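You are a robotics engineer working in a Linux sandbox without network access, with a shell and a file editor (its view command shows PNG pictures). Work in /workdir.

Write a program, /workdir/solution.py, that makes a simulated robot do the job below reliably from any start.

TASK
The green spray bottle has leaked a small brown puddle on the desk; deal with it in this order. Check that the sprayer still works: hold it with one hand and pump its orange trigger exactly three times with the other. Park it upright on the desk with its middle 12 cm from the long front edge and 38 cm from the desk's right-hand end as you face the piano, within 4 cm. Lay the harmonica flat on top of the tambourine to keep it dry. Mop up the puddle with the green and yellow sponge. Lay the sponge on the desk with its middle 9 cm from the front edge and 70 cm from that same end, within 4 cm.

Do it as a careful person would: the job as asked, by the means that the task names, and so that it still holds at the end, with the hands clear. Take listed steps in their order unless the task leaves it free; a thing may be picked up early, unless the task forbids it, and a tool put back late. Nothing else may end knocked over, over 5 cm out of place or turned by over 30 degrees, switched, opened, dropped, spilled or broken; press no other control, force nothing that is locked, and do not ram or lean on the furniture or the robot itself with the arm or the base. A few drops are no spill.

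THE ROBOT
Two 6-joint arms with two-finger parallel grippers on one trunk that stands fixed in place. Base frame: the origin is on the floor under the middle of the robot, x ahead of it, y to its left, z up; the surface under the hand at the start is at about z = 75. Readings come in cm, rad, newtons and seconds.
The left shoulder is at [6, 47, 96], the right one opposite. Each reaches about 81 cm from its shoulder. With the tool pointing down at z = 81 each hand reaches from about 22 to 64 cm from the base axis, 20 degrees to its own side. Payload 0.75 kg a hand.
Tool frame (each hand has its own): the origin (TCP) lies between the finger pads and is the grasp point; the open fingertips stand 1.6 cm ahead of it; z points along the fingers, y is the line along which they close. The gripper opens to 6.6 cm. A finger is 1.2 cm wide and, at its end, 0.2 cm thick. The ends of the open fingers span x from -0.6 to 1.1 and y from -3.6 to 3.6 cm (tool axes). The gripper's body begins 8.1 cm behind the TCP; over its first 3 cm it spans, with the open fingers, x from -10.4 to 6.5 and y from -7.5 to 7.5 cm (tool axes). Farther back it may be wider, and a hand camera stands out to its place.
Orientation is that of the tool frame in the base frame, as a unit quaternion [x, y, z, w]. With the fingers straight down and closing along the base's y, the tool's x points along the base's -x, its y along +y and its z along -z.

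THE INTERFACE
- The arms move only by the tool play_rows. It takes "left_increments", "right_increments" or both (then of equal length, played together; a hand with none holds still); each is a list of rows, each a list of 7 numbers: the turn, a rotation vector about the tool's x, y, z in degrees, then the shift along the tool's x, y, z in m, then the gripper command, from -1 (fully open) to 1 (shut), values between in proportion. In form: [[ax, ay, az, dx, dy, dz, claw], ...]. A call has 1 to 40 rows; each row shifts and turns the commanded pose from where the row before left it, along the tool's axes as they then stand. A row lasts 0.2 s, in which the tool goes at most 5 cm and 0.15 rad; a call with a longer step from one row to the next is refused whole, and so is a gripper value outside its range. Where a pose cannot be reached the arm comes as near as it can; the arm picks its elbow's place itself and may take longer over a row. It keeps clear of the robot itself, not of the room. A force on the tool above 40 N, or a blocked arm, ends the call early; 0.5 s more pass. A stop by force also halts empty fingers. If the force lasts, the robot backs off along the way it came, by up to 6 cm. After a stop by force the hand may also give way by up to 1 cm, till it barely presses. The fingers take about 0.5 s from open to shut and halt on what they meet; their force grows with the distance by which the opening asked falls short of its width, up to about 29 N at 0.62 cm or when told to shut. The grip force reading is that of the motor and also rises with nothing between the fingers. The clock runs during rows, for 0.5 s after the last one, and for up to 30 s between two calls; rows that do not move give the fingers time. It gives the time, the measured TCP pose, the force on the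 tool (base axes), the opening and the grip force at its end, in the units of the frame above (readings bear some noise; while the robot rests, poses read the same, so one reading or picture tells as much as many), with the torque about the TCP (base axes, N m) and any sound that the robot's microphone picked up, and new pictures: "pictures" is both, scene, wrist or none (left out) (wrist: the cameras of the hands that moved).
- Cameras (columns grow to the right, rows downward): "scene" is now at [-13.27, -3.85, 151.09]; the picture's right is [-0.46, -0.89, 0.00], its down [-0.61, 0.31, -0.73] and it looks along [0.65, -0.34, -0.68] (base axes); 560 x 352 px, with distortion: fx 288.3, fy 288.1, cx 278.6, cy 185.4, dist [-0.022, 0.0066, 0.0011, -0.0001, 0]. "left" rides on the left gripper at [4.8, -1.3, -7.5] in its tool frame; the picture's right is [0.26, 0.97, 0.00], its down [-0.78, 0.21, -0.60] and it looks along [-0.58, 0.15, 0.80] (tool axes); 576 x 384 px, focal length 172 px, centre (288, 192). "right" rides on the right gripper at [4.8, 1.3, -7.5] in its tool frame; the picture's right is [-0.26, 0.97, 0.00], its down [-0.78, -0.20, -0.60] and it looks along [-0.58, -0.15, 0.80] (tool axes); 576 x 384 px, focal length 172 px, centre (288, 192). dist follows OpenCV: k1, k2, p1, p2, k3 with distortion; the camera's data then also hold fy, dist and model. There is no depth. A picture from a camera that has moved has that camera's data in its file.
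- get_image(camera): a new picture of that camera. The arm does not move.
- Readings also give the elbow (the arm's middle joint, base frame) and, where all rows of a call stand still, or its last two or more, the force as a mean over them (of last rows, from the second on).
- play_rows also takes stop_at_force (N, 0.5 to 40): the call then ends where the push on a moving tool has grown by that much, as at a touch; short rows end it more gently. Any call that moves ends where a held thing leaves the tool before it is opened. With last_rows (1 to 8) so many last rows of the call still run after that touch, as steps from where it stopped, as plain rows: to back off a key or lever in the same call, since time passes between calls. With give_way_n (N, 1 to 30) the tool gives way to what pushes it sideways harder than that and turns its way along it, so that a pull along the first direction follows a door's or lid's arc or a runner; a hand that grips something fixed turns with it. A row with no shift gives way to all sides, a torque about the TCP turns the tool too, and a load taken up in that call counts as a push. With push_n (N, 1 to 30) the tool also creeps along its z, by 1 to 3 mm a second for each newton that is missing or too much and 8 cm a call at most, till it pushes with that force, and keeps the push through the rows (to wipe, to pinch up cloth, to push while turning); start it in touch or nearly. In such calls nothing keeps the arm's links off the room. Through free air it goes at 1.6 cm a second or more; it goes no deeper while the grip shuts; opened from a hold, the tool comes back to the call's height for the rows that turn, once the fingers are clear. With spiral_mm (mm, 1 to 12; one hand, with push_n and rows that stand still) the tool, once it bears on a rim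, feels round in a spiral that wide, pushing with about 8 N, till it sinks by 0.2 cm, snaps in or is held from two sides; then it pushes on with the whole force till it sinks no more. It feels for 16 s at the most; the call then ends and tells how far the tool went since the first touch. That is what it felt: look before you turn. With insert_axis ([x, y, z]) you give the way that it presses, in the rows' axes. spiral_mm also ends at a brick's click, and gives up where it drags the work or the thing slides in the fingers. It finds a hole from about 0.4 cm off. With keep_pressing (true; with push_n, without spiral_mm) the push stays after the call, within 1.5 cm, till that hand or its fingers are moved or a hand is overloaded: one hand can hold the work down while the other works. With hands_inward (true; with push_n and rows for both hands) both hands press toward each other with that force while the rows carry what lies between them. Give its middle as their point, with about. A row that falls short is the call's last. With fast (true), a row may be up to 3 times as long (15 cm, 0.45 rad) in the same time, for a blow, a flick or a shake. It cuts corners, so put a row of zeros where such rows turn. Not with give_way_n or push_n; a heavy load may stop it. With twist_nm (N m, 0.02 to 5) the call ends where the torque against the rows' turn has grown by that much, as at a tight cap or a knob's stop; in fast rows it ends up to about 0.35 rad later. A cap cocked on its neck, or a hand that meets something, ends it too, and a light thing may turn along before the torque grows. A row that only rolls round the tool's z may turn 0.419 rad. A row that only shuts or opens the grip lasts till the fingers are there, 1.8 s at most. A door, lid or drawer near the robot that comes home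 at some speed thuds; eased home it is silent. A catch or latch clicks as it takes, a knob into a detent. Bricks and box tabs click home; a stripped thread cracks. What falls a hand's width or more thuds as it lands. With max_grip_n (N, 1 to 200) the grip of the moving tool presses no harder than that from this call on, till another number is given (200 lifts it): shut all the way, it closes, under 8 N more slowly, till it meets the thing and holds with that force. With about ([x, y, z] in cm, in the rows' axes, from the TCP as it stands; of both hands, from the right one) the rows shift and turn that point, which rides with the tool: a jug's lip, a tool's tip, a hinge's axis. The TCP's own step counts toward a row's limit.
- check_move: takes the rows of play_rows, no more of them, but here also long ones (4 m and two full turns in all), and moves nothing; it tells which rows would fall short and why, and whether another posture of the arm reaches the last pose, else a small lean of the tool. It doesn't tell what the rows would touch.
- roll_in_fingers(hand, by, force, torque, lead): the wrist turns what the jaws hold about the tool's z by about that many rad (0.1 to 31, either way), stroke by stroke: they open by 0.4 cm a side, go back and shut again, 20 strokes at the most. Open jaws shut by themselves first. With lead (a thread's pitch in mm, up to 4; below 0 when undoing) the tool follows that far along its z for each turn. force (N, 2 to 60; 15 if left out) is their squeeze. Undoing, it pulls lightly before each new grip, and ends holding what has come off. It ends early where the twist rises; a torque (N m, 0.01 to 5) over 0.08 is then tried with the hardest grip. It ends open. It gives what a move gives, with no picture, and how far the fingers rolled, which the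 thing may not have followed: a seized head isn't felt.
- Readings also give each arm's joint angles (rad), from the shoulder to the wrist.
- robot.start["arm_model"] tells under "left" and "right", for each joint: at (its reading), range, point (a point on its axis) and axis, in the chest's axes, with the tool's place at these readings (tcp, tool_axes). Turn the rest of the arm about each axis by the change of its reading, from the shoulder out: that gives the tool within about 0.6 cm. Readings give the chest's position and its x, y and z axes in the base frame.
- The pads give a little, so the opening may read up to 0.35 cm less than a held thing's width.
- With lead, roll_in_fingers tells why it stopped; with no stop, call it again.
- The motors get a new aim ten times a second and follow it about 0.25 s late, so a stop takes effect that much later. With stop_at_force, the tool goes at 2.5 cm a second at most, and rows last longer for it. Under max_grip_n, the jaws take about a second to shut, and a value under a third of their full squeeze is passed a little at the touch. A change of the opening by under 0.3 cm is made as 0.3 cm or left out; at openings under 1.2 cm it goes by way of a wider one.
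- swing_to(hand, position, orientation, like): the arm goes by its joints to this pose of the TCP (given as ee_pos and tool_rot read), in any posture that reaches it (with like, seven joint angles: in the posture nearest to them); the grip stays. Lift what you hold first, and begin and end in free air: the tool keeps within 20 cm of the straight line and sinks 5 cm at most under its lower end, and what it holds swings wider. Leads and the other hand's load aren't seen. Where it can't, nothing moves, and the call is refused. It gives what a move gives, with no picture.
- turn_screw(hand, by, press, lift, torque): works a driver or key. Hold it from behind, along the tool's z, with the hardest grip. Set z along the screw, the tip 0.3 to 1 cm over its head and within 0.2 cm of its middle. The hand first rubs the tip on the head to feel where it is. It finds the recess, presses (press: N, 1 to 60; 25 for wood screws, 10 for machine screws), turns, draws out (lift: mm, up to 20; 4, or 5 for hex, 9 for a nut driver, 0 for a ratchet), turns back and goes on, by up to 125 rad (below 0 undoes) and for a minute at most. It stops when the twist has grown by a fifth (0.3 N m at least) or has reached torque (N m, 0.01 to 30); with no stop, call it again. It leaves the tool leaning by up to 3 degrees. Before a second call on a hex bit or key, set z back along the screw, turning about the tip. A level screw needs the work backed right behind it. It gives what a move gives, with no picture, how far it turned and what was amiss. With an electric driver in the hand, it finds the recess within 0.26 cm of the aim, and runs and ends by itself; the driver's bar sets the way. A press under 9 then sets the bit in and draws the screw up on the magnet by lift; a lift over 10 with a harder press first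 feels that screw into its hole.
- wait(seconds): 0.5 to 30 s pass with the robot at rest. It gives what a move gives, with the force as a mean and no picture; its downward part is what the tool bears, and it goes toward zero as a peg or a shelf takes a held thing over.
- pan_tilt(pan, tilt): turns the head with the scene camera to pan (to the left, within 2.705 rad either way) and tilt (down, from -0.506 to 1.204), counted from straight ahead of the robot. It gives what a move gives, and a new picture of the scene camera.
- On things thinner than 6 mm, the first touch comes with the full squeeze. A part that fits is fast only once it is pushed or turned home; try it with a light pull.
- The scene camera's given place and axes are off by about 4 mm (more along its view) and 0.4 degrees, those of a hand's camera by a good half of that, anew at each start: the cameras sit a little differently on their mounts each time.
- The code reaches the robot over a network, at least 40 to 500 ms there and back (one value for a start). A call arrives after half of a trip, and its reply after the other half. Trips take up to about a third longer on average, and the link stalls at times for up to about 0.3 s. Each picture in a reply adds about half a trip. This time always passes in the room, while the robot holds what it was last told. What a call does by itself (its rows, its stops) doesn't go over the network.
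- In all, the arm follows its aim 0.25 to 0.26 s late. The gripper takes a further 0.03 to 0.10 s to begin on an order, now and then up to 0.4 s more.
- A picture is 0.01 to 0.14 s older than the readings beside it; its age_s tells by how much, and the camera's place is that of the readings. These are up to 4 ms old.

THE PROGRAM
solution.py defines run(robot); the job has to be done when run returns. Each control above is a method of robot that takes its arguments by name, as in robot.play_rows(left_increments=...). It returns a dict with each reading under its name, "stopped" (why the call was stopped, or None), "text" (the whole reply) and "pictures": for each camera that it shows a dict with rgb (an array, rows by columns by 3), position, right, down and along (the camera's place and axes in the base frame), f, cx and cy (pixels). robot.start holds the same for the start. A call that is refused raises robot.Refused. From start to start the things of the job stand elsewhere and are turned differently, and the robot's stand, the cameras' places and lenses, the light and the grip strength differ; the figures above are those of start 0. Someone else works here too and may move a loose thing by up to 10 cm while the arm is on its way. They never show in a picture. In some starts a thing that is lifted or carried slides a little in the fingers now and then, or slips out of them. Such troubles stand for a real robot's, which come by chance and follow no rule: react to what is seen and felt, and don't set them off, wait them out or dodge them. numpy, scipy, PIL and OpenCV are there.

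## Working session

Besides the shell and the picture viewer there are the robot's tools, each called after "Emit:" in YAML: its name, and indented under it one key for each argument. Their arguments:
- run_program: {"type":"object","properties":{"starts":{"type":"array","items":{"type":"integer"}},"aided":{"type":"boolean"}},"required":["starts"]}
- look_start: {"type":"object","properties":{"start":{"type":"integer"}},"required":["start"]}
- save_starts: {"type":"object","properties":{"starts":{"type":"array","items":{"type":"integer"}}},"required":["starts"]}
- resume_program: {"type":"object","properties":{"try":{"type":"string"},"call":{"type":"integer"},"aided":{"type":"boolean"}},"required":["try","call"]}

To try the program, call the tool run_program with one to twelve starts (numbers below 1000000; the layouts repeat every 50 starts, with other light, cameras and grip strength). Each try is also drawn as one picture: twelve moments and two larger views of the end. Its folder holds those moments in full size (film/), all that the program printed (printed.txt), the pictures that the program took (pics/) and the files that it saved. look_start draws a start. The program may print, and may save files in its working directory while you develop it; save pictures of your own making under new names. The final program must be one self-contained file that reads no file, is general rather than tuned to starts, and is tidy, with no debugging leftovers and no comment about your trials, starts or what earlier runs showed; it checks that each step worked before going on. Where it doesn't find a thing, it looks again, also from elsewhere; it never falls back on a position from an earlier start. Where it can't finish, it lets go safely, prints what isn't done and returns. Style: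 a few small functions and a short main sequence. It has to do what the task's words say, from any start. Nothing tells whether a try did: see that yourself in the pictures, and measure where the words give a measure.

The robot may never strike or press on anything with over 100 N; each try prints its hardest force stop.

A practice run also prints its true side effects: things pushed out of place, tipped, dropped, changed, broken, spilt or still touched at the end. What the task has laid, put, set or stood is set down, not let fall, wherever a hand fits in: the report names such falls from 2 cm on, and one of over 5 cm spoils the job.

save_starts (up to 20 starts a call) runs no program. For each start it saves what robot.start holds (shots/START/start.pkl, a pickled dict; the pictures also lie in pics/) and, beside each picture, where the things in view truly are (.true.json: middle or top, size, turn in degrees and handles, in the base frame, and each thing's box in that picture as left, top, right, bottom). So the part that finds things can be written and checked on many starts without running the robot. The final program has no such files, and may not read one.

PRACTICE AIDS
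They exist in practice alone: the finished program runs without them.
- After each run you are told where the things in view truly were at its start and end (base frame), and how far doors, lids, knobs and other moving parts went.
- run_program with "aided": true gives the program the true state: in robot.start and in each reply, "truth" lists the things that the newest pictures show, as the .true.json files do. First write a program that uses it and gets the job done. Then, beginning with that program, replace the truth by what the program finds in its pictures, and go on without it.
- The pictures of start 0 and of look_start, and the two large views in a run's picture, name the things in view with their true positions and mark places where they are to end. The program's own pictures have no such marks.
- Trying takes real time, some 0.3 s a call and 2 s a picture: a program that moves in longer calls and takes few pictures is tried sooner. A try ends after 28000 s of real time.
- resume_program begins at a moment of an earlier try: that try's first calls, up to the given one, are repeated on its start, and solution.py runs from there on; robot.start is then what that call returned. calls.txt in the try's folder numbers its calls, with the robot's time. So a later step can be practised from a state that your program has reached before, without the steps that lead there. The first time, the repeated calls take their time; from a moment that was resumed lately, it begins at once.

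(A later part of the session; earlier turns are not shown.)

```bash
cd /workdir; cat src/b_arm.py
```

```text
# ---------------------------------------------------------------- the arms

UPPER_ARM, FOREARM, HAND = 30.59, 30.0, 20.0
SAG = 0.7    # how far the tool hangs below its aim
CLEAR_HEIGHT = DESK + 30
TRUNK = np.vstack([grid((6.5, 19), (-60, 60), 1.5, height) for height in (2.5, 4.6, 6.7, 8.8)]).reshape(-1, 3)
# Balls (x, y, z and radius, in the tool's frame) that cover a hand: the open fingers; the marker, camera and body.
FINGER_BALLS = [(0, 4.4, -3, 1.0), (0, -4.4, -3, 1.0), (0, 5.0, -6, 1.6), (0, -5.0, -6, 1.6)]
HAND_BALLS = np.array(FINGER_BALLS + [(-9.2, 0, -9.4, 1.5), (-9.2, 0, -11.5, 1.5), (4.8, 0, -9, 2.3),
                                      (0, 5.3, -10, 2.3), (0, -5.3, -10, 2.3), (0, 0, -14, 3.5)])


class Link:
    """The robot, with its newest readings and the number of clicks that it has heard."""

    def __init__(self, robot):
        self.robot, self.start, self.readings, self.clicks = robot, robot.start, dict(robot.start), 0

    def call(self, control, **arguments):
        try:
            reply = getattr(self.robot, control)(**arguments)
        except self.robot.Refused as refusal:
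            raise Trouble(f"the robot refused a move: {refusal}")
        self.readings.update(reply)
        self.clicks += str(reply.get("heard")).count("click")
        return reply


class Arm:
    """One arm. Its poses are corrected to what the head camera sees; only aim is kept as the motors read it.

    Its joints are: azimuth, rise of the upper arm, rise of the forearm, and the wrist's roll, pitch and roll.
    """

    def __init__(self, link, side, rest):
        self.link, self.side, self.rest = link, side, rest
        self.shoulder = np.add(link.start["chest position"], link.start["arm_model"][side]["point"][1])
        self.gain = View(link.start["pictures"][side]).gain
        self.offset, self.twist = np.zeros(3), np.zeros(3)
        self.lens, self.clarity = np.zeros(3), 0.8
        self.aim, self.claw, self.load = self.reading(), -1.0, None
        self.adrift = False    # after a stop, aim is only a guess at what the motors were last told
        self.bound_for, self.blocked = rest, []

    def reading(self):
        return (np.array(self.link.readings[self.side + "_ee_pos"], float),
                Rotation.from_quat(self.link.readings[self.side + "_tool_rot"]).as_matrix())

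    def width(self):
        return self.link.readings[self.side + "_width"]

    def pose(self):
        return self.corrected(self.reading(), 1)

    def corrected(self, pose, way):
        """A read pose as it truly is (way 1), or the reverse (way -1)."""
        return pose[0] + way * self.offset, self.links(self.joints(pose) + way * np.r_[0, 0, 0, self.twist])[2][1]

    def joints(self, pose):
        wrist = pose[0] - HAND * pose[1][:, 2] - self.shoulder
        span = min(np.linalg.norm(wrist), UPPER_ARM + FOREARM - 0.01)
        azimuth, rise = np.arctan2(wrist[1], wrist[0]), np.arctan2(wrist[2], np.hypot(*wrist[:2]))
        upper = rise + np.arccos((UPPER_ARM ** 2 + span ** 2 - FOREARM ** 2) / (2 * UPPER_ARM * span))
        lower = rise - np.arccos((FOREARM ** 2 + span ** 2 - UPPER_ARM ** 2) / (2 * FOREARM * span))
        forearm = Rotation.from_euler("ZY", [azimuth, -lower]).as_matrix()
        return np.r_[azimuth, upper, lower, Rotation.from_matrix(forearm.T @ pose[1] @ LEVEL.T).as_euler("XYX")]

    def links(self, joints):
        """The elbow, the wrist and the tool's pose."""
        upper, lower = Rotation.from_euler("ZY", [[joints[0], -joints[1]], [joints[0], -joints[2]]]).as_matrix()
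        elbow = self.shoulder + UPPER_ARM * upper[:, 0]
        wrist = elbow + FOREARM * lower[:, 0]
        rot = lower @ Rotation.from_euler("XYX", joints[3:]).as_matrix() @ LEVEL
        return elbow, wrist, (wrist + HAND * rot[:, 2], rot)

    def slack(self, pose, clouds):
        """The room in cm that a pose leaves to the sure obstacles and the arm's limits, and to the likely obstacles."""
        joints = self.joints(pose)
        elbow, wrist, _ = self.links(joints)
        limits = min(joints[1] - 0.2, 2.9 - abs(joints[3]), 2.9 - abs(joints[5]), 2.1 - joints[4], joints[4] - 0.3)
        centres = np.vstack([placed(HAND_BALLS[:, :3], pose), np.linspace(elbow, wrist, 9)])
        radii = np.r_[HAND_BALLS[:, 3], [4] * 9] + 0.7
        sure, likely = (np.minimum(cloud.query(centres)[0], centres[:, 2] - DESK) - radii for cloud in clouds)
        if any(np.linalg.norm(wrist - spot) < 4 for spot in self.blocked):
            sure[0] = min(sure[0], -0.9)
        return min(*sure, 58 - np.linalg.norm(wrist - self.shoulder), 20 * limits), min(likely[len(FINGER_BALLS):])

    def play(self, poses, claws=None):
        """Lead the aim through the poses, a row each. Gives False if something stopped it."""
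        rows = []
        for pose, claw in zip(poses, [self.claw] * len(poses) if claws is None else claws):
            step = chain(inverse(self.aim), pose)
            rows.append(np.r_[Rotation.from_matrix(step[1]).as_rotvec(degrees=True), step[0] / 100, claw].tolist())
            self.aim, self.claw = pose, claw
        for first in range(0, len(rows), 40):
            reply = self.link.call("play_rows", **{self.side + "_increments": rows[first:first + 40]})
            if reply["stopped"] or "out of reach" in reply["text"]:
                self.aim, self.adrift = self.reading(), True
                return False
        return True

    def check(self, free=True):
        """The load must still be held and the arm free; if it was held back, later plans avoid where it was to go."""
        if self.load:
            require(self.holds(), f"the {self.load.thing.shape.name} is not in the hand")
        if not free:
            self.blocked.append(placed(-HAND * UP, self.bound_for))
        require(free, f"the {self.side} arm was held back")

    def line(self, aim, pace):
        """Poses on a straight line to aim, easing in and out; the joints choose which way round the tool turns."""
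        start, end = self.joints(self.aim), self.joints(aim)
        shares = easing(max(np.linalg.norm(aim[0] - self.aim[0]) / pace, np.abs(end - start).sum() / 0.09))
        return [(self.aim[0] + s * (aim[0] - self.aim[0]), self.links(start + s * (end - start))[2][1])
                for s in shares[:-1]] + [aim]

    def move(self, goal):
        self.check(self.play(self.line(self.corrected(goal, -1), 2.0)))

    def nudge(self, by):
        return self.play(self.line(shifted(self.aim, by), 1.0))

    def travel(self, goal):
        """Go up clear of the things on the desk, across, and down to goal."""
        start, end = self.joints(self.aim), self.joints(self.corrected(goal, -1))
        stops, poses = [start, self.raised(start), self.raised(end), end], []
        for a, b in zip(stops, stops[1:]):
            count = int(np.ceil(np.abs(b - a) @ [18, 7, 12, 7.5, 7.5, 7.5]))
            poses += [self.links(a + (b - a) * (k + 1) / count)[2] for k in range(count)]
        self.check(self.play(poses))

    def raised(self, joints):
        while self.links(joints)[2][0][2] < CLEAR_HEIGHT and joints[2] < 1.0:
            joints = joints + [0, 0.02, 0.02, 0, 0, 0]
        return joints

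    def retire(self):
        """Go to the place of rest, wide open."""
        self.bound_for = self.rest
        if np.linalg.norm(self.pose()[0] - self.rest[0]) > 5:
            if self.pose()[0][2] < CLEAR_HEIGHT:
                self.nudge(UP * 6)
            self.claw = -1.0
            self.travel(self.rest)
        if self.adrift:
            self.aim, self.adrift = self.corrected(self.rest, -1), False
            self.link.call("swing_to", hand=self.side, position=self.aim[0].tolist(),
                           orientation=Rotation.from_matrix(self.aim[1]).as_quat().tolist(),
                           like=list(self.link.readings[self.side + "_joint angles"]))

    def approach(self, goal, within):
        """Shift the aim till the soft joints have brought the tool this near to goal. Gives False if held back."""
        gain = np.ones(3)
        for _ in range(9):
            now = self.pose()
            miss, swivel = now[1].T @ (goal[0] - now[0]), goal[1] @ now[1].T
            if np.all(np.abs(miss) < within) and Rotation.from_matrix(swivel).magnitude() < 0.035:
                break
            miss *= np.abs(miss) > 0.7 * np.array(within)
            aim = self.aim[0] + now[1] @ (gain * miss), swivel @ self.aim[1]
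            if np.linalg.norm(self.aim[0] - self.reading()[0]) > 4.5 or not self.play(self.line(aim, 1.5)):
                return False
            stuck = np.abs(now[1].T @ (self.pose()[0] - now[0])) < 0.3 * np.abs(miss)
            gain = np.where(stuck & (np.abs(miss) < 0.6), np.minimum(1.6 * gain, 2.5), 1)
        return True

    def settle(self, goal, within=0.3):
        self.check(self.approach(goal, within))

    def lower(self, target):
        """Step down to target, or till something holds the tool up; gives how far above target it ended."""
        moving = False
        for _ in range(20):
            miss, height = target - self.pose()[0], self.reading()[0][2]
            if miss[2] > -0.15:
                break
            step = np.clip(miss * [0.6, 0.6, 1], -0.8, 0.8)
            free = self.nudge(step)
            followed = self.reading()[0][2] - height < 0.3 * step[2]
            if not free or not followed and self.reading()[0][2] - self.aim[0][2] > (1.0 if moving else 2.2):
                break
            moving = moving or followed
        return self.pose()[0][2] - target[2]

    def relax(self, press=0.0):
        """Put the aim where the joints hold the tool as it is, or by press lower."""
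        self.nudge(self.reading()[0] + UP * (SAG - press) - self.aim[0])

    def jaws(self, width):
        claw = 1 - 2 * width / OPENING
        if not self.play([self.aim] * 7, [*np.linspace(self.claw, claw, 5)[1:], claw, claw, claw]):
            self.play([self.aim] * 4)

    def holds(self):
        return bool(self.load) and self.load.thing.widths[0] < self.width() < self.load.thing.widths[1]

    def look(self, scene=None):
        """The hand camera's view. Given the head camera's scene, the arm's errors are first measured against it."""
        view = View(self.link.call("get_image", camera=self.side)["pictures"][self.side], self.gain)
        read = self.reading()
        if self.width() > OPENING - 0.1:
            lens, clarity = lens_error(view, read)
            if clarity > self.clarity and np.linalg.norm(lens) < 0.7:
                self.lens, self.clarity = lens, clarity
        mount = chain(inverse(read), (view.origin + read[1] @ self.lens, view.axes.T))

        def place_camera():
            view.origin, axes = chain(self.pose(), mount)
            view.axes = axes.T
        place_camera()
        if scene:
            now, joints = self.pose(), self.joints(read)
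            shift, rot, agreement = register(view, scene, now[0])
            if agreement > 0.7:
                forearm = self.links(joints * [1, 1, 1, 0, 0, 0])[2][1] @ LEVEL.T
                wrist = Rotation.from_matrix(forearm.T @ rot @ now[1] @ LEVEL.T).as_euler("XYX")
                self.offset, self.twist = self.offset + shift, (wrist - joints[3:] + np.pi) % (2 * np.pi) - np.pi
                place_camera()
        return view


def easing(rows):
    """The shares of a way, one for each of at least so many rows, that begin and end slowly."""
    count = int(rows) + 1
    return 0.5 - 0.5 * np.cos(np.pi * np.arange(1, count + 1) / count)


# ---------------------------------------------------------------- planning

Plan = namedtuple("Plan", "merit slack grip goal")
Load = namedtuple("Load", "thing grip origin")


def route(arm, grip, start, goal, lift):
    """A function from the share of the way to the pose of a thing that is carried upright, turning as the wrist can."""
    rolled = np.degrees((arm.joints(chain(goal, grip)) - arm.joints(chain(start, grip))) @ [1, 0, 0, 0, 0, -1])
    swing = (heading(goal) - heading(start) - rolled + 180) % 360 - 180 + rolled
    return (lambda share: on_desk(start[0] + share * (goal[0] - start[0]), heading(start) + share * swing, lift)), swing


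def plan(arm, thing, start, goals, clouds, prospects=None):
    """The grip and the goal that leave most room; an upright hand, a high camera and a short turn are preferred.

    Prospects are the merits of what can follow from each goal.
    """
    plans = [Plan(-np.inf, -np.inf, None, None)]
    for grip in thing.grips:
        taking = arm.slack(chain(start, grip), clouds)
        for goal, prospect in zip(goals if taking[0] > -2 else [], prospects or repeat(0)):
            way, swing = route(arm, grip, start, goal, thing.lift)
            poses = [way(share) for share in (0, 0.25, 0.5, 0.75, 1)] + [goal]
            sure, likely = np.transpose([taking] + [arm.slack(chain(pose, grip), clouds) for pose in poses])
            room = np.interp([sure.min(), likely[0], likely[1:-1].min(), likely[-1]], [-9, 0.5, 3, 8], [-9, 0.5, 2, 3])
            merit = room @ [2, 0.8, 0.4, 0.8] - 4 * grip[1][2, 2] + 1.5 * grip[1][2, 0] - abs(swing) / 200
            plans.append(Plan(merit + prospect - 4 * (sure.min() < -0.5), sure.min(), grip, goal))
    return max(plans, key=lambda way: way.merit)


def turns(spot, height=0.0):
    return [on_desk(spot, yaw, height) for yaw in range(0, 360, 15)]


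# ---------------------------------------------------------------- finding, taking and laying things

class Workplace:
    """The robot at the desk, and what it knows of it."""

    def __init__(self, robot):
        self.link = Link(robot)
        self.left = Arm(self.link, "left", (np.array([33.0, 36, 108]), yawed(-90) @ DOWN))
        self.right = Arm(self.link, "right", (np.array([33.0, -40, 108]), yawed(90) @ DOWN))
        self.scene = self.corner = self.bottle = self.drum = self.puddle = self.wet = None
        self.rubs = 0

    def look(self):
        """A new picture of the head camera, and the bottle's place in it."""
        self.scene = View(self.link.call("pan_tilt", pan=-0.2, tilt=0.95)["pictures"]["scene"])
        pose, quality = search(self.scene, BOTTLE.shape)
        self.bottle = pose if quality > BOTTLE.shape.least else self.bottle

    def survey(self):
        """Take the hands out of the way and look over the desk."""
        self.right.retire()
        self.left.retire()
        self.look()

    def views(self):
        """The head camera's view and then, for what that does not show, views of the free hands from other places."""
        yield self.scene
        for arm, sign in ((self.left, 1), (self.right, -1)):
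            if not arm.load:
                yield arm.look(self.scene)
                arm.travel((np.array([34.0, 10 * sign, 107]), yawed(-30 * sign) @ DOWN))
                view = arm.look(self.scene)
                arm.travel(arm.rest)
                yield view

    def find(self, shape):
        for view in self.views():
            if self.bottle and shape is HARMONICA.shape:
                view.overlook(placed(vertices(BOTTLE.shape), self.bottle), "metal")
            pose, quality = search(view, shape)
            if quality > shape.least:
                return pose
        raise Trouble(f"the {shape.name} is not to be seen")

    def near(self):
        """A fine grid over the part of the desk that lies before the robot."""
        return grid((self.corner[0] + 3, 54), (-40, 40), 0.25)

    def obstacles(self, thing, pose):
        """Two clouds of points: the known things, with the unknown ones taken to be low, and taken to be tall."""
        spots = grid((24, 70), (-60, 60), 1.0)
        others, drum = apart(spots, pose[0]) > 8, apart(spots, self.drum[0]) < 11.3
        sponge = others & ndimage.binary_opening(self.scene.sample(self.scene.scores["moss"], spots + UP * 3) > 0)
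        told = self.scene.bare(spots) | drum | ndimage.binary_dilation(sponge, iterations=4)
        unknown = spots[ndimage.binary_opening(others & ~told)]
        known = [TRUNK, spots[drum] + UP * DRUM_HEIGHT, spots[sponge] + UP * 3]
        if self.bottle and thing is not BOTTLE:
            known += [placed(vertices(BOTTLE.shape), self.bottle) + margin for margin in block(0.8, 0.8, -3, 0.8)]
        return [cKDTree(np.vstack(known + [unknown + UP * z for z in np.arange(2.5, top, 2.5)])) for top in (8, 16)]

    def grasp(self, arm, thing, pose, grip):
        """Close in on a thing by the hand's own camera and take hold of it."""
        along = np.cross(grip[1][:, 1], UP)
        entry = shifted(grip, thing.entry * np.sign(along @ grip[0]) * along)
        arm.bound_for = chain(pose, grip)
        arm.travel(shifted(chain(pose, entry), UP * 8))
        seen = pose
        for scene, height, doubt in ((self.scene, 4.5, 1.0), (None, 3.3, 0.4), (None, 3.3, 0.2)):
            seen, quality = fit(arm.look(scene), thing.shape, seen, (doubt, doubt, 0, 0, 0, 6 * doubt))
            require(quality > thing.shape.least - 0.2 and apart(seen[0], pose[0]) < 3,
                    f"the {thing.shape.name} has moved")
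            if arm.width() > thing.opening + 0.5:
                arm.jaws(thing.opening)
            arm.settle(shifted(chain(seen, entry), UP * height), np.maximum(doubt, (0.4, 0.25, 0.6)))
        arm.check(arm.lower(chain(seen, entry)[0]) < 0.7)
        if thing.entry:
            arm.settle(chain(seen, grip), 0.25)
        arm.jaws(0.0)
        arm.load = Load(thing, grip, seen)
        arm.check()

    def free_spots(self):
        """Places on the desk before the robot that are bare and dry."""
        spots, near = grid((10, 23), (53, 80), 3.0).reshape(-1, 3) + self.corner, self.near()
        footprint, wet = rings((6.5, 6.5, 0), (3.5, 3.5, 0), (1, 1, 0))[None], near[stains(self.scene, near)]
        return [spot for spot in spots if self.scene.bare(spot + footprint).all() and not any(apart(wet, spot) < 6.5)]

    def hand_on(self, arm, thing, pose, goals):
        """Move a thing that the arm cannot bring as it lies to a free place from where it can, if there is one."""
        obstacles = self.obstacles(thing, pose)
        fits = np.array([[arm.slack(chain(goal, grip), obstacles)[0] > 0 for goal in goals] for grip in thing.grips])
        fitting = thing._replace(grips=list(compress(thing.grips, fits.any(axis=1))))
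        stops = [stop for spot in self.free_spots() for stop in turns(spot)[::2]]
        onward = [plan(arm, fitting, stop, list(compress(goals, fits.any(axis=0))), obstacles) for stop in stops]
        stops = list(compress(stops, [way.slack > 0.5 for way in onward]))
        prospects = [way.merit for way in onward if way.slack > 0.5]
        ways = {helper: plan(helper, thing, pose, stops, obstacles, prospects) for helper in (self.left, self.right)}
        helper = max(ways, key=lambda helper: ways[helper].merit)
        if ways[helper].slack > -1:
            self.grasp(helper, thing, pose, ways[helper].grip)
            carry(helper, ways[helper].goal)
            set_down(helper, ways[helper].goal)
            self.survey()

    def prepare(self, arm, thing, goals):
        """Where a thing is, in the hand or on the desk, and the plan for taking it to one of the goals."""
        pose, options = (held(arm), [arm.load.grip]) if arm.load else (self.find(thing.shape), thing.grips)
        return pose, plan(arm, thing._replace(grips=options), pose, goals, self.obstacles(thing, pose))

    def bring(self, arm, thing, goals):
        """Pick a thing up unless the arm holds it, and carry it over whichever of the goals suits; gives that goal."""
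        pose, way = self.prepare(arm, thing, goals)
        if way.slack < -0.5 and not arm.load:
            self.hand_on(arm, thing, pose, goals)
            pose, way = self.prepare(arm, thing, goals)
        require(way.slack > -2, f"the {thing.shape.name} cannot be carried there")
        if not arm.load:
            self.grasp(arm, thing, pose, way.grip)
        carry(arm, way.goal)
        return way.goal

    def let_go(self):
        """Put what is still held back where it came from, or else straight down, and open both hands."""
        for arm in (self.left, self.right):
            with suppress(Trouble):
                if arm.holds():
                    carry(arm, arm.load.origin)
                    set_down(arm, arm.load.origin)
            with suppress(Trouble):
                if arm.holds():
                    arm.lower(chain(on_desk(held(arm)[0], heading(held(arm))), arm.load.grip)[0])
                if arm.load:
                    release(arm)


def held(arm):
    return chain(arm.pose(), inverse(arm.load.grip))


def carry(arm, goal):
    """Lift the load and take it, slowly and upright, over goal."""
    grip = arm.load.grip
    way, swing = route(arm, grip, held(arm), goal, arm.load.thing.lift)
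    arm.settle(chain(way(0), grip), 0.5)
    arm.bound_for = chain(goal, grip)
    shares = easing(max(apart(way(0)[0], goal[0]) / 1.2, abs(swing) / 4))
    arm.check(arm.play([arm.corrected(chain(shifted(way(share), UP * SAG), grip), -1) for share in shares]))
    arm.settle(chain(way(1), grip), 0.5)


def release(arm):
    arm.relax()
    arm.jaws(arm.load.thing.opening)
    arm.load = None
    arm.nudge(UP * 6)


def set_down(arm, goal):
    """Lower the load till it bears and let go of it."""
    arm.check(arm.lower(chain(goal, arm.load.grip)[0] - UP * 0.8) < 2.6)
    release(arm)
```

```bash
cd /workdir; cat src/c_job.py
```

```text
# ---------------------------------------------------------------- the job

PUMPS, TRIES = 3, 8
BOTTLE_PLACE, SPONGE_PLACE = np.array([12.0, 38, 0]), np.array([9.0, 70, 0])    # from the desk's front right corner
BOTTLE_MIDDLE = np.array([1.15, 0, 0])
PUMP_POSES = [on_desk((32.5, -11.5), yaw) for yaw in (-105, -115)]
PINCH = np.array([1.6, 0, 15.8]), yawed(90) @ LEVEL    # in the bottle's frame: fingers at the trigger and the neck


def measure_desk(place):
    """Find the tambourine and the desk's front right corner."""
    place.drum = place.find(TAMBOURINE)
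    views = [arm.look(place.scene) for arm in (place.left, place.right)]
    fronts = [border(view, grid((8, 32), ys, 0.25)[::-1], 0.2, 2) for view, ys in zip(views, ((22, 52), (-50, -28)))]
    fronts = [front[0] for front in fronts if front is not None]
    end = border(place.scene, grid((26, 42), (-90, -40), 0.25).transpose(1, 0, 2)[::-1], 0.3, 8)
    require(fronts and np.ptp(fronts) < 3 and end is not None, "the desk's edges are not to be seen")
    place.corner = np.array([np.mean(fronts), end[1], 0])


def straddle_trigger(left, bottle):
    """Bring the open fingers round the neck and the trigger, looking at each step; gives the bottle's pose."""
    def short_of_it(gap):
        return chain(chain(bottle, PINCH), (-UP * gap, np.eye(3)))
    left.move(shifted(short_of_it(10), UP * 4))
    left.move(short_of_it(8))
    bottle, _ = fit(left.look(), BOTTLE.shape, bottle, (1, 1, 1, 3, 3, 3))
    for gap, doubt in ((6, 0.6), (3.5, 0.3), (2.8, 0.2), (0.6, 0.15)):
        bottle, quality = fit(left.look(), SPRAYER, bottle, [doubt] * 3 + [1 + 4 * doubt] * 3)
        require(quality > SPRAYER.least, "the trigger is not to be seen")
        left.settle(short_of_it(gap), (0.25, 0.13, 0.3) if 1 < gap < 4 else 0.3)
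    return bottle


def pump(left, bottle):
    """One stroke. The hand follows the trigger, so that the other finger stays at the neck."""
    left.settle(shifted(chain(bottle, PINCH), UP * 0.3), (0.25, 0.6, 0.5))
    left.relax()
    home = left.aim
    for widths in ([6.0, 5.5, 5.0, 4.5, 4.0] + [3.5] * 4, [4.2, 4.8, 5.4, 6.0] + [OPENING] * 4):
        left.play([shifted(home, -bottle[1][:, 0] * np.clip((5.8 - width) / 2, 0, 0.7)) for width in widths],
                  [1 - 2 * width / OPENING for width in widths])


def test_sprayer(place):
    """Each full stroke clicks. After one that does not, the fingers are set anew."""
    left, right = place.left, place.right
    place.bring(right, BOTTLE, PUMP_POSES)
    try:
        bottle = straddle_trigger(left, held(right))
        for count in range(place.link.clicks, PUMPS):
            if place.link.clicks == count:
                right.check()
                pump(left, bottle)
    finally:
        left.jaws(OPENING)
        left.nudge(-left.pose()[1][:, 2] * 9)
        left.move(left.rest)


def park_bottle(place):
    goals = [shifted(goal, -goal[1] @ BOTTLE_MIDDLE) for goal in turns(place.corner + BOTTLE_PLACE)]
    set_down(place.right, place.bring(place.right, BOTTLE, goals))


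def bottle_parked(place, within=2.4):
    return not place.right.load and apart(placed(BOTTLE_MIDDLE, place.find(BOTTLE.shape)),
                                          place.corner + BOTTLE_PLACE) < within


def lay_harmonica(place):
    """The tambourine is at the end of the arm's reach, so the harmonica goes a little short of its middle."""
    right = place.right
    reach = apart(place.drum[0], right.shoulder)
    spot = place.drum[0] + (right.shoulder - place.drum[0]) / reach * np.clip(reach - 68, 1.0, 3.5)
    goal = place.bring(right, HARMONICA, turns(spot, DRUM_HEIGHT))
    seen, quality = fit(right.look(), TAMBOURINE, place.drum, (2, 2, 0, 0, 0, 0))
    require(quality > 0.3 and apart(seen[0], goal[0]) < 4.5 and apart(seen[0], place.drum[0]) < 2.5,
            "the tambourine has moved")
    set_down(right, goal)


def harmonica_laid(place):
    """Whether a long thing lies near the middle of the tambourine's skin."""
    place.drum = place.find(TAMBOURINE)
    spots = grid((-8, 8), (-8, 8), 0.25, DRUM_HEIGHT + 1) + place.drum[0] * [1, 1, 0]
    spots = spots[apart(spots, place.drum[0]) < 8]
    light = place.scene.sample(place.scene.rgb[..., 0], spots[None])[0]
    covered = spots[light < 0.85 * np.median(light)]
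    return 15 < len(covered) * 0.25 ** 2 < 70 and apart(covered.mean(axis=0), place.drum[0]) < 5.5


def find_puddle(place):
    """The middle of the largest stain."""
    spots = place.near()
    for view in place.views():
        labels, _ = ndimage.label(stains(view, spots) & (apart(spots, place.drum[0]) > 14))
        areas = np.bincount(labels.ravel(), minlength=2)[1:] * 0.25 ** 2
        if areas.max() > 18:
            return spots[labels == 1 + areas.argmax()].mean(axis=0)
    raise Trouble("the puddle is not to be seen")


def mop_puddle(place):
    """Rub the sponge round and round where it is wet, first barely touching, then take it aside to have a look."""
    left = place.left
    if place.puddle is None:
        place.puddle = place.wet = find_puddle(place)
    over = place.bring(left, SPONGE, turns(place.wet))
    touching = chain(over, left.load.grip)
    left.lower(touching[0])
    for radius, depth in ((2.0, 0.1), (3.0, 0.25)):
        for angle in range(0, 360, 45):
            if not left.approach(shifted(touching, yawed(angle) @ [radius, 0, -depth]), 0.4):
                touching = shifted(touching, UP * 0.2)    # it drags too hard
            left.check()
    place.rubs += 1
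    carry(left, shifted(over, np.array([0, 20, 0])))
    place.look()


def puddle_gone(place):
    """Whether the desk round the puddle is clean. A speck that outlasts several rubs is taken to be in the wood."""
    spots = place.near()
    for view in place.views() if place.rubs else []:
        if view.bare(spots)[apart(spots, place.puddle) < 4].mean() > 0.9:
            wet = spots[stains(view, spots) & (apart(spots, place.puddle) < 5.5)]
            place.wet = wet.mean(axis=0) if len(wet) else place.puddle
            return len(wet) * 0.25 ** 2 < 0.5 * place.rubs
    return False


def lay_sponge(place):
    set_down(place.left, place.bring(place.left, SPONGE, turns(place.corner + SPONGE_PLACE)))


def sponge_laid(place):
    return not place.left.load and apart(place.find(SPONGE.shape)[0], place.corner + SPONGE_PLACE) < 2.4


Step = namedtuple("Step", "words act done")
MEASURE = Step("measure the desk", measure_desk, lambda place: place.corner is not None)
PUMP = Step("pump the sprayer three times", test_sprayer, lambda place: place.link.clicks >= PUMPS)
PARK = Step("park the spray bottle", park_bottle, bottle_parked)
RESCUE = Step("lay the harmonica on the tambourine", lay_harmonica, harmonica_laid)
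MOP = Step("mop up the puddle", mop_puddle, puddle_gone)
LAY = Step("lay the sponge down", lay_sponge, sponge_laid)


def attempt(place, step):
    """Act till the step is seen to be done; after trouble, let go and look again. Gives whether it was done."""
    for tries in range(TRIES + 1):
        try:
            if not (place.left.load or place.right.load):
                place.survey()
            if step.done(place):
                return True
            require(tries < TRIES, "it has been tried often enough")
            step.act(place)
        except Trouble as trouble:
            print(f"Trying to {step.words}: {trouble}.")
            place.let_go()
    return False


def run(robot):
    place = Workplace(robot)
    job = [MEASURE, PUMP, PARK, RESCUE, MOP, LAY]
    review = [PARK._replace(done=lambda place: bottle_parked(place, within=3.2)), RESCUE]
    for steps in (job, review):
        for number, step in enumerate(steps):
            if not attempt(place, step):
                print("Not done:", "; ".join(undone.words for undone in steps[number:]))
                return
    print("All done.")
```

```bash
cd /workdir; cat mk.sh; cat dev/debug.py; cat dev/x.py; ./mk.sh dev/debug.py; python -c "import ast;ast.parse(open('solution.py').read())"; ls runs | tail -30
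```

```text
#!/bin/sh
cd /workdir; cat src/a_see.py src/b_arm.py src/c_job.py "$@" > solution.py; python -c "import solution"


# ---- development only
import pickle, traceback, sys
np.set_printoptions(precision=2, suppress=True, linewidth=200)
RESUME = None
_LOG, _STATE, _FITS, _NOTES = [], {}, [], []
def note(*a, loud=False):
    s = ' '.join(['[%d %.0fs]' % (len(_LOG), _STATE.get('clock', 0))] + [('%.2f' % v) if isinstance(v, (float, np.floating)) else str(v) for v in a])
    _NOTES.append(s)
    if loud: print(s)
class _Rec:
    def __init__(s, robot):
        s._r = robot; s.start = robot.start; s.Refused = robot.Refused; s.old = []
        if RESUME:
            s.start, log = pickle.load(open('/workdir/runs/%s/log.pkl' % RESUME[0], 'rb'))[:2]; s.old = log[:RESUME[1]]
        _STATE['start'] = s.start
    def __getattr__(s, n):
        def call(**kw):
            if len(_LOG) < len(s.old): assert s.old[len(_LOG)][0] == n, 'replay differs at %d' % len(_LOG)
            rep = s.old[len(_LOG)][2] if len(_LOG) < len(s.old) else getattr(s._r, n)(**kw); _LOG.append((n, kw, dict(rep)))
            if 'clock' in rep: _STATE['clock'] = rep['clock']
            if rep.get('stopped'): note('STOPPED', str(rep['stopped'])[:150], loud='as much as was asked' not in rep['stopped'])
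            if rep.get('heard'): note('SOUND', rep['heard'], loud=rep['heard'] != 'click')
            return rep
        return call
def _p(pose): return '%s %s' % (pose[0], Rotation.from_matrix(pose[1]).as_euler('ZYX', degrees=True).round())
def _wrap(owner, name, after):
    get = (lambda: owner[name]) if isinstance(owner, dict) else (lambda: getattr(owner, name))
    f = get()
    def g(*a, **k):
        out = f(*a, **k); after(out, *a, **k); return out
    g.__name__ = name
    owner.__setitem__(name, g) if isinstance(owner, dict) else setattr(owner, name, g)
def _fit(out, view, shape, guess, doubt, rounds=25):
    if rounds > 6:
        call = max([i for i, l in enumerate(_LOG) for p in (l[2].get('pictures') or {}).values() if p is view.camera] or [-1])
        _FITS.append((call, shape.name, view.origin.copy(), view.axes.copy(), view.gain, out))
        note('fit', call + 1, shape.name[:16], _p(out[0]), 'q', out[1])
def _arm(tag):
    def after(out, arm, *a, **k):
        r = arm.link.readings
        if tag == 'nudge' and sys._getframe(2).f_code.co_name in ('lower', 'relax'): return
        miss = 'miss %s' % (a[0][0] - arm.pose()[0]) if tag == 'approach' else ('-> %s' % (out if not isinstance(out, float) else round(out, 2)))
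        note(' ', tag, arm.side[0], arm.pose()[0], miss, 'lag', (arm.reading()[0] - arm.aim[0]).round(1), 'F', np.round(r[arm.side + '_contact_force']), 'w', arm.width(), r[arm.side + '_gripper_force'])
    return after
_G = globals()
_wrap(_G, 'fit', _fit)
_wrap(_G, 'register', lambda o, *a: note('reg', o[0], Rotation.from_matrix(o[1]).as_rotvec(degrees=True), o[2]))
_wrap(_G, 'lens_error', lambda o, *a: note('lens', o[0], o[1]) if o[1] > 0.8 else 0)
_wrap(_G, 'plan', lambda o, arm, *a: note('plan', arm.side, 'slack', o.slack, *(() if o.grip is None else ('grip', o.grip[0], 'z', o.grip[1][:, 2], 'camhigh', o.grip[1][2, 0], 'goal', _p(o.goal)))))
_wrap(_G, 'measure_desk', lambda o, p: note('corner', p.corner))
for _n in ('approach', 'lower', 'jaws', 'nudge', 'relax'): _wrap(Arm, _n, _arm(_n))
MEASURE = MEASURE._replace(act=measure_desk)
_wrap(_G, 'stains', lambda o, v, s: note('stains', o.sum() / 16))
_require = require
def require(c, m):
    if not c: note('TROUBLE', m); print('[%d]' % len(_LOG), end=' ')
    _require(c, m)
_run = run
def run(robot):
    try: _run(_Rec(robot))
    except Exception: print(traceback.format_exc()[-1200:])
    finally:
        pickle.dump((_STATE['start'], _LOG, _FITS), open('log.pkl', 'wb')); open('notes.txt', 'w').write('\n'.join(_NOTES) + '\n')

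def run(robot):
    start = pickle.load(open('/workdir/runs/026_start25/log.pkl', 'rb'))[0]
    now = robot.start
    class R:
        Refused = robot.Refused
        def __getattr__(s, n): return getattr(rec, n)
    rec = _Rec(robot); r = R(); r.start = {**start, **now, 'pictures': start['pictures']}
    place = Workplace(r); arm = place.right
    arm.adrift = place.left.adrift = True
    place.survey()
    pose = on_desk((29.5, -10.7), 109)
    clouds = [cKDTree(TRUNK)] * 2
    g = max(grips((0, 0, 2.8), (0,)), key=lambda g: arm.slack(chain(pose, g), clouds)[0])
    arm.travel(shifted(chain(pose, g), UP * 8)); arm.look(place.scene)
    arm.settle(shifted(chain(pose, g), UP * 4)); arm.look()
    side = pose[1][:, 1] * np.sign(pose[1][0, 1])
    low = shifted(chain(pose, g), -UP * 0.5)
    arm.lower(low[0]); arm.look()
    arm.settle(shifted(low, side * 2), 0.25); arm.look()
    arm.nudge(side * 3.2 + UP * 2.8); arm.look()
    arm.nudge(UP * 6); arm.look()
    place.survey()
    pickle.dump((start, _LOG, _FITS), open('log.pkl', 'wb')); open('notes.txt', 'w').write('\n'.join(_NOTES) + '\n')
023_start16
023_start9
024_start9
025_start0
025_start17
025_start18
025_start19
025_start20
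025_start21
025_start22
025_start9
026_start23
026_start24
026_start25
026_start26
026_start27
026_start28
026_start29
027_start25
028_start25
029_start23
029_start28
029_start51
029_start53
029_start59
029_start62
029_start65
029_start66
029_start75
029_start78
```

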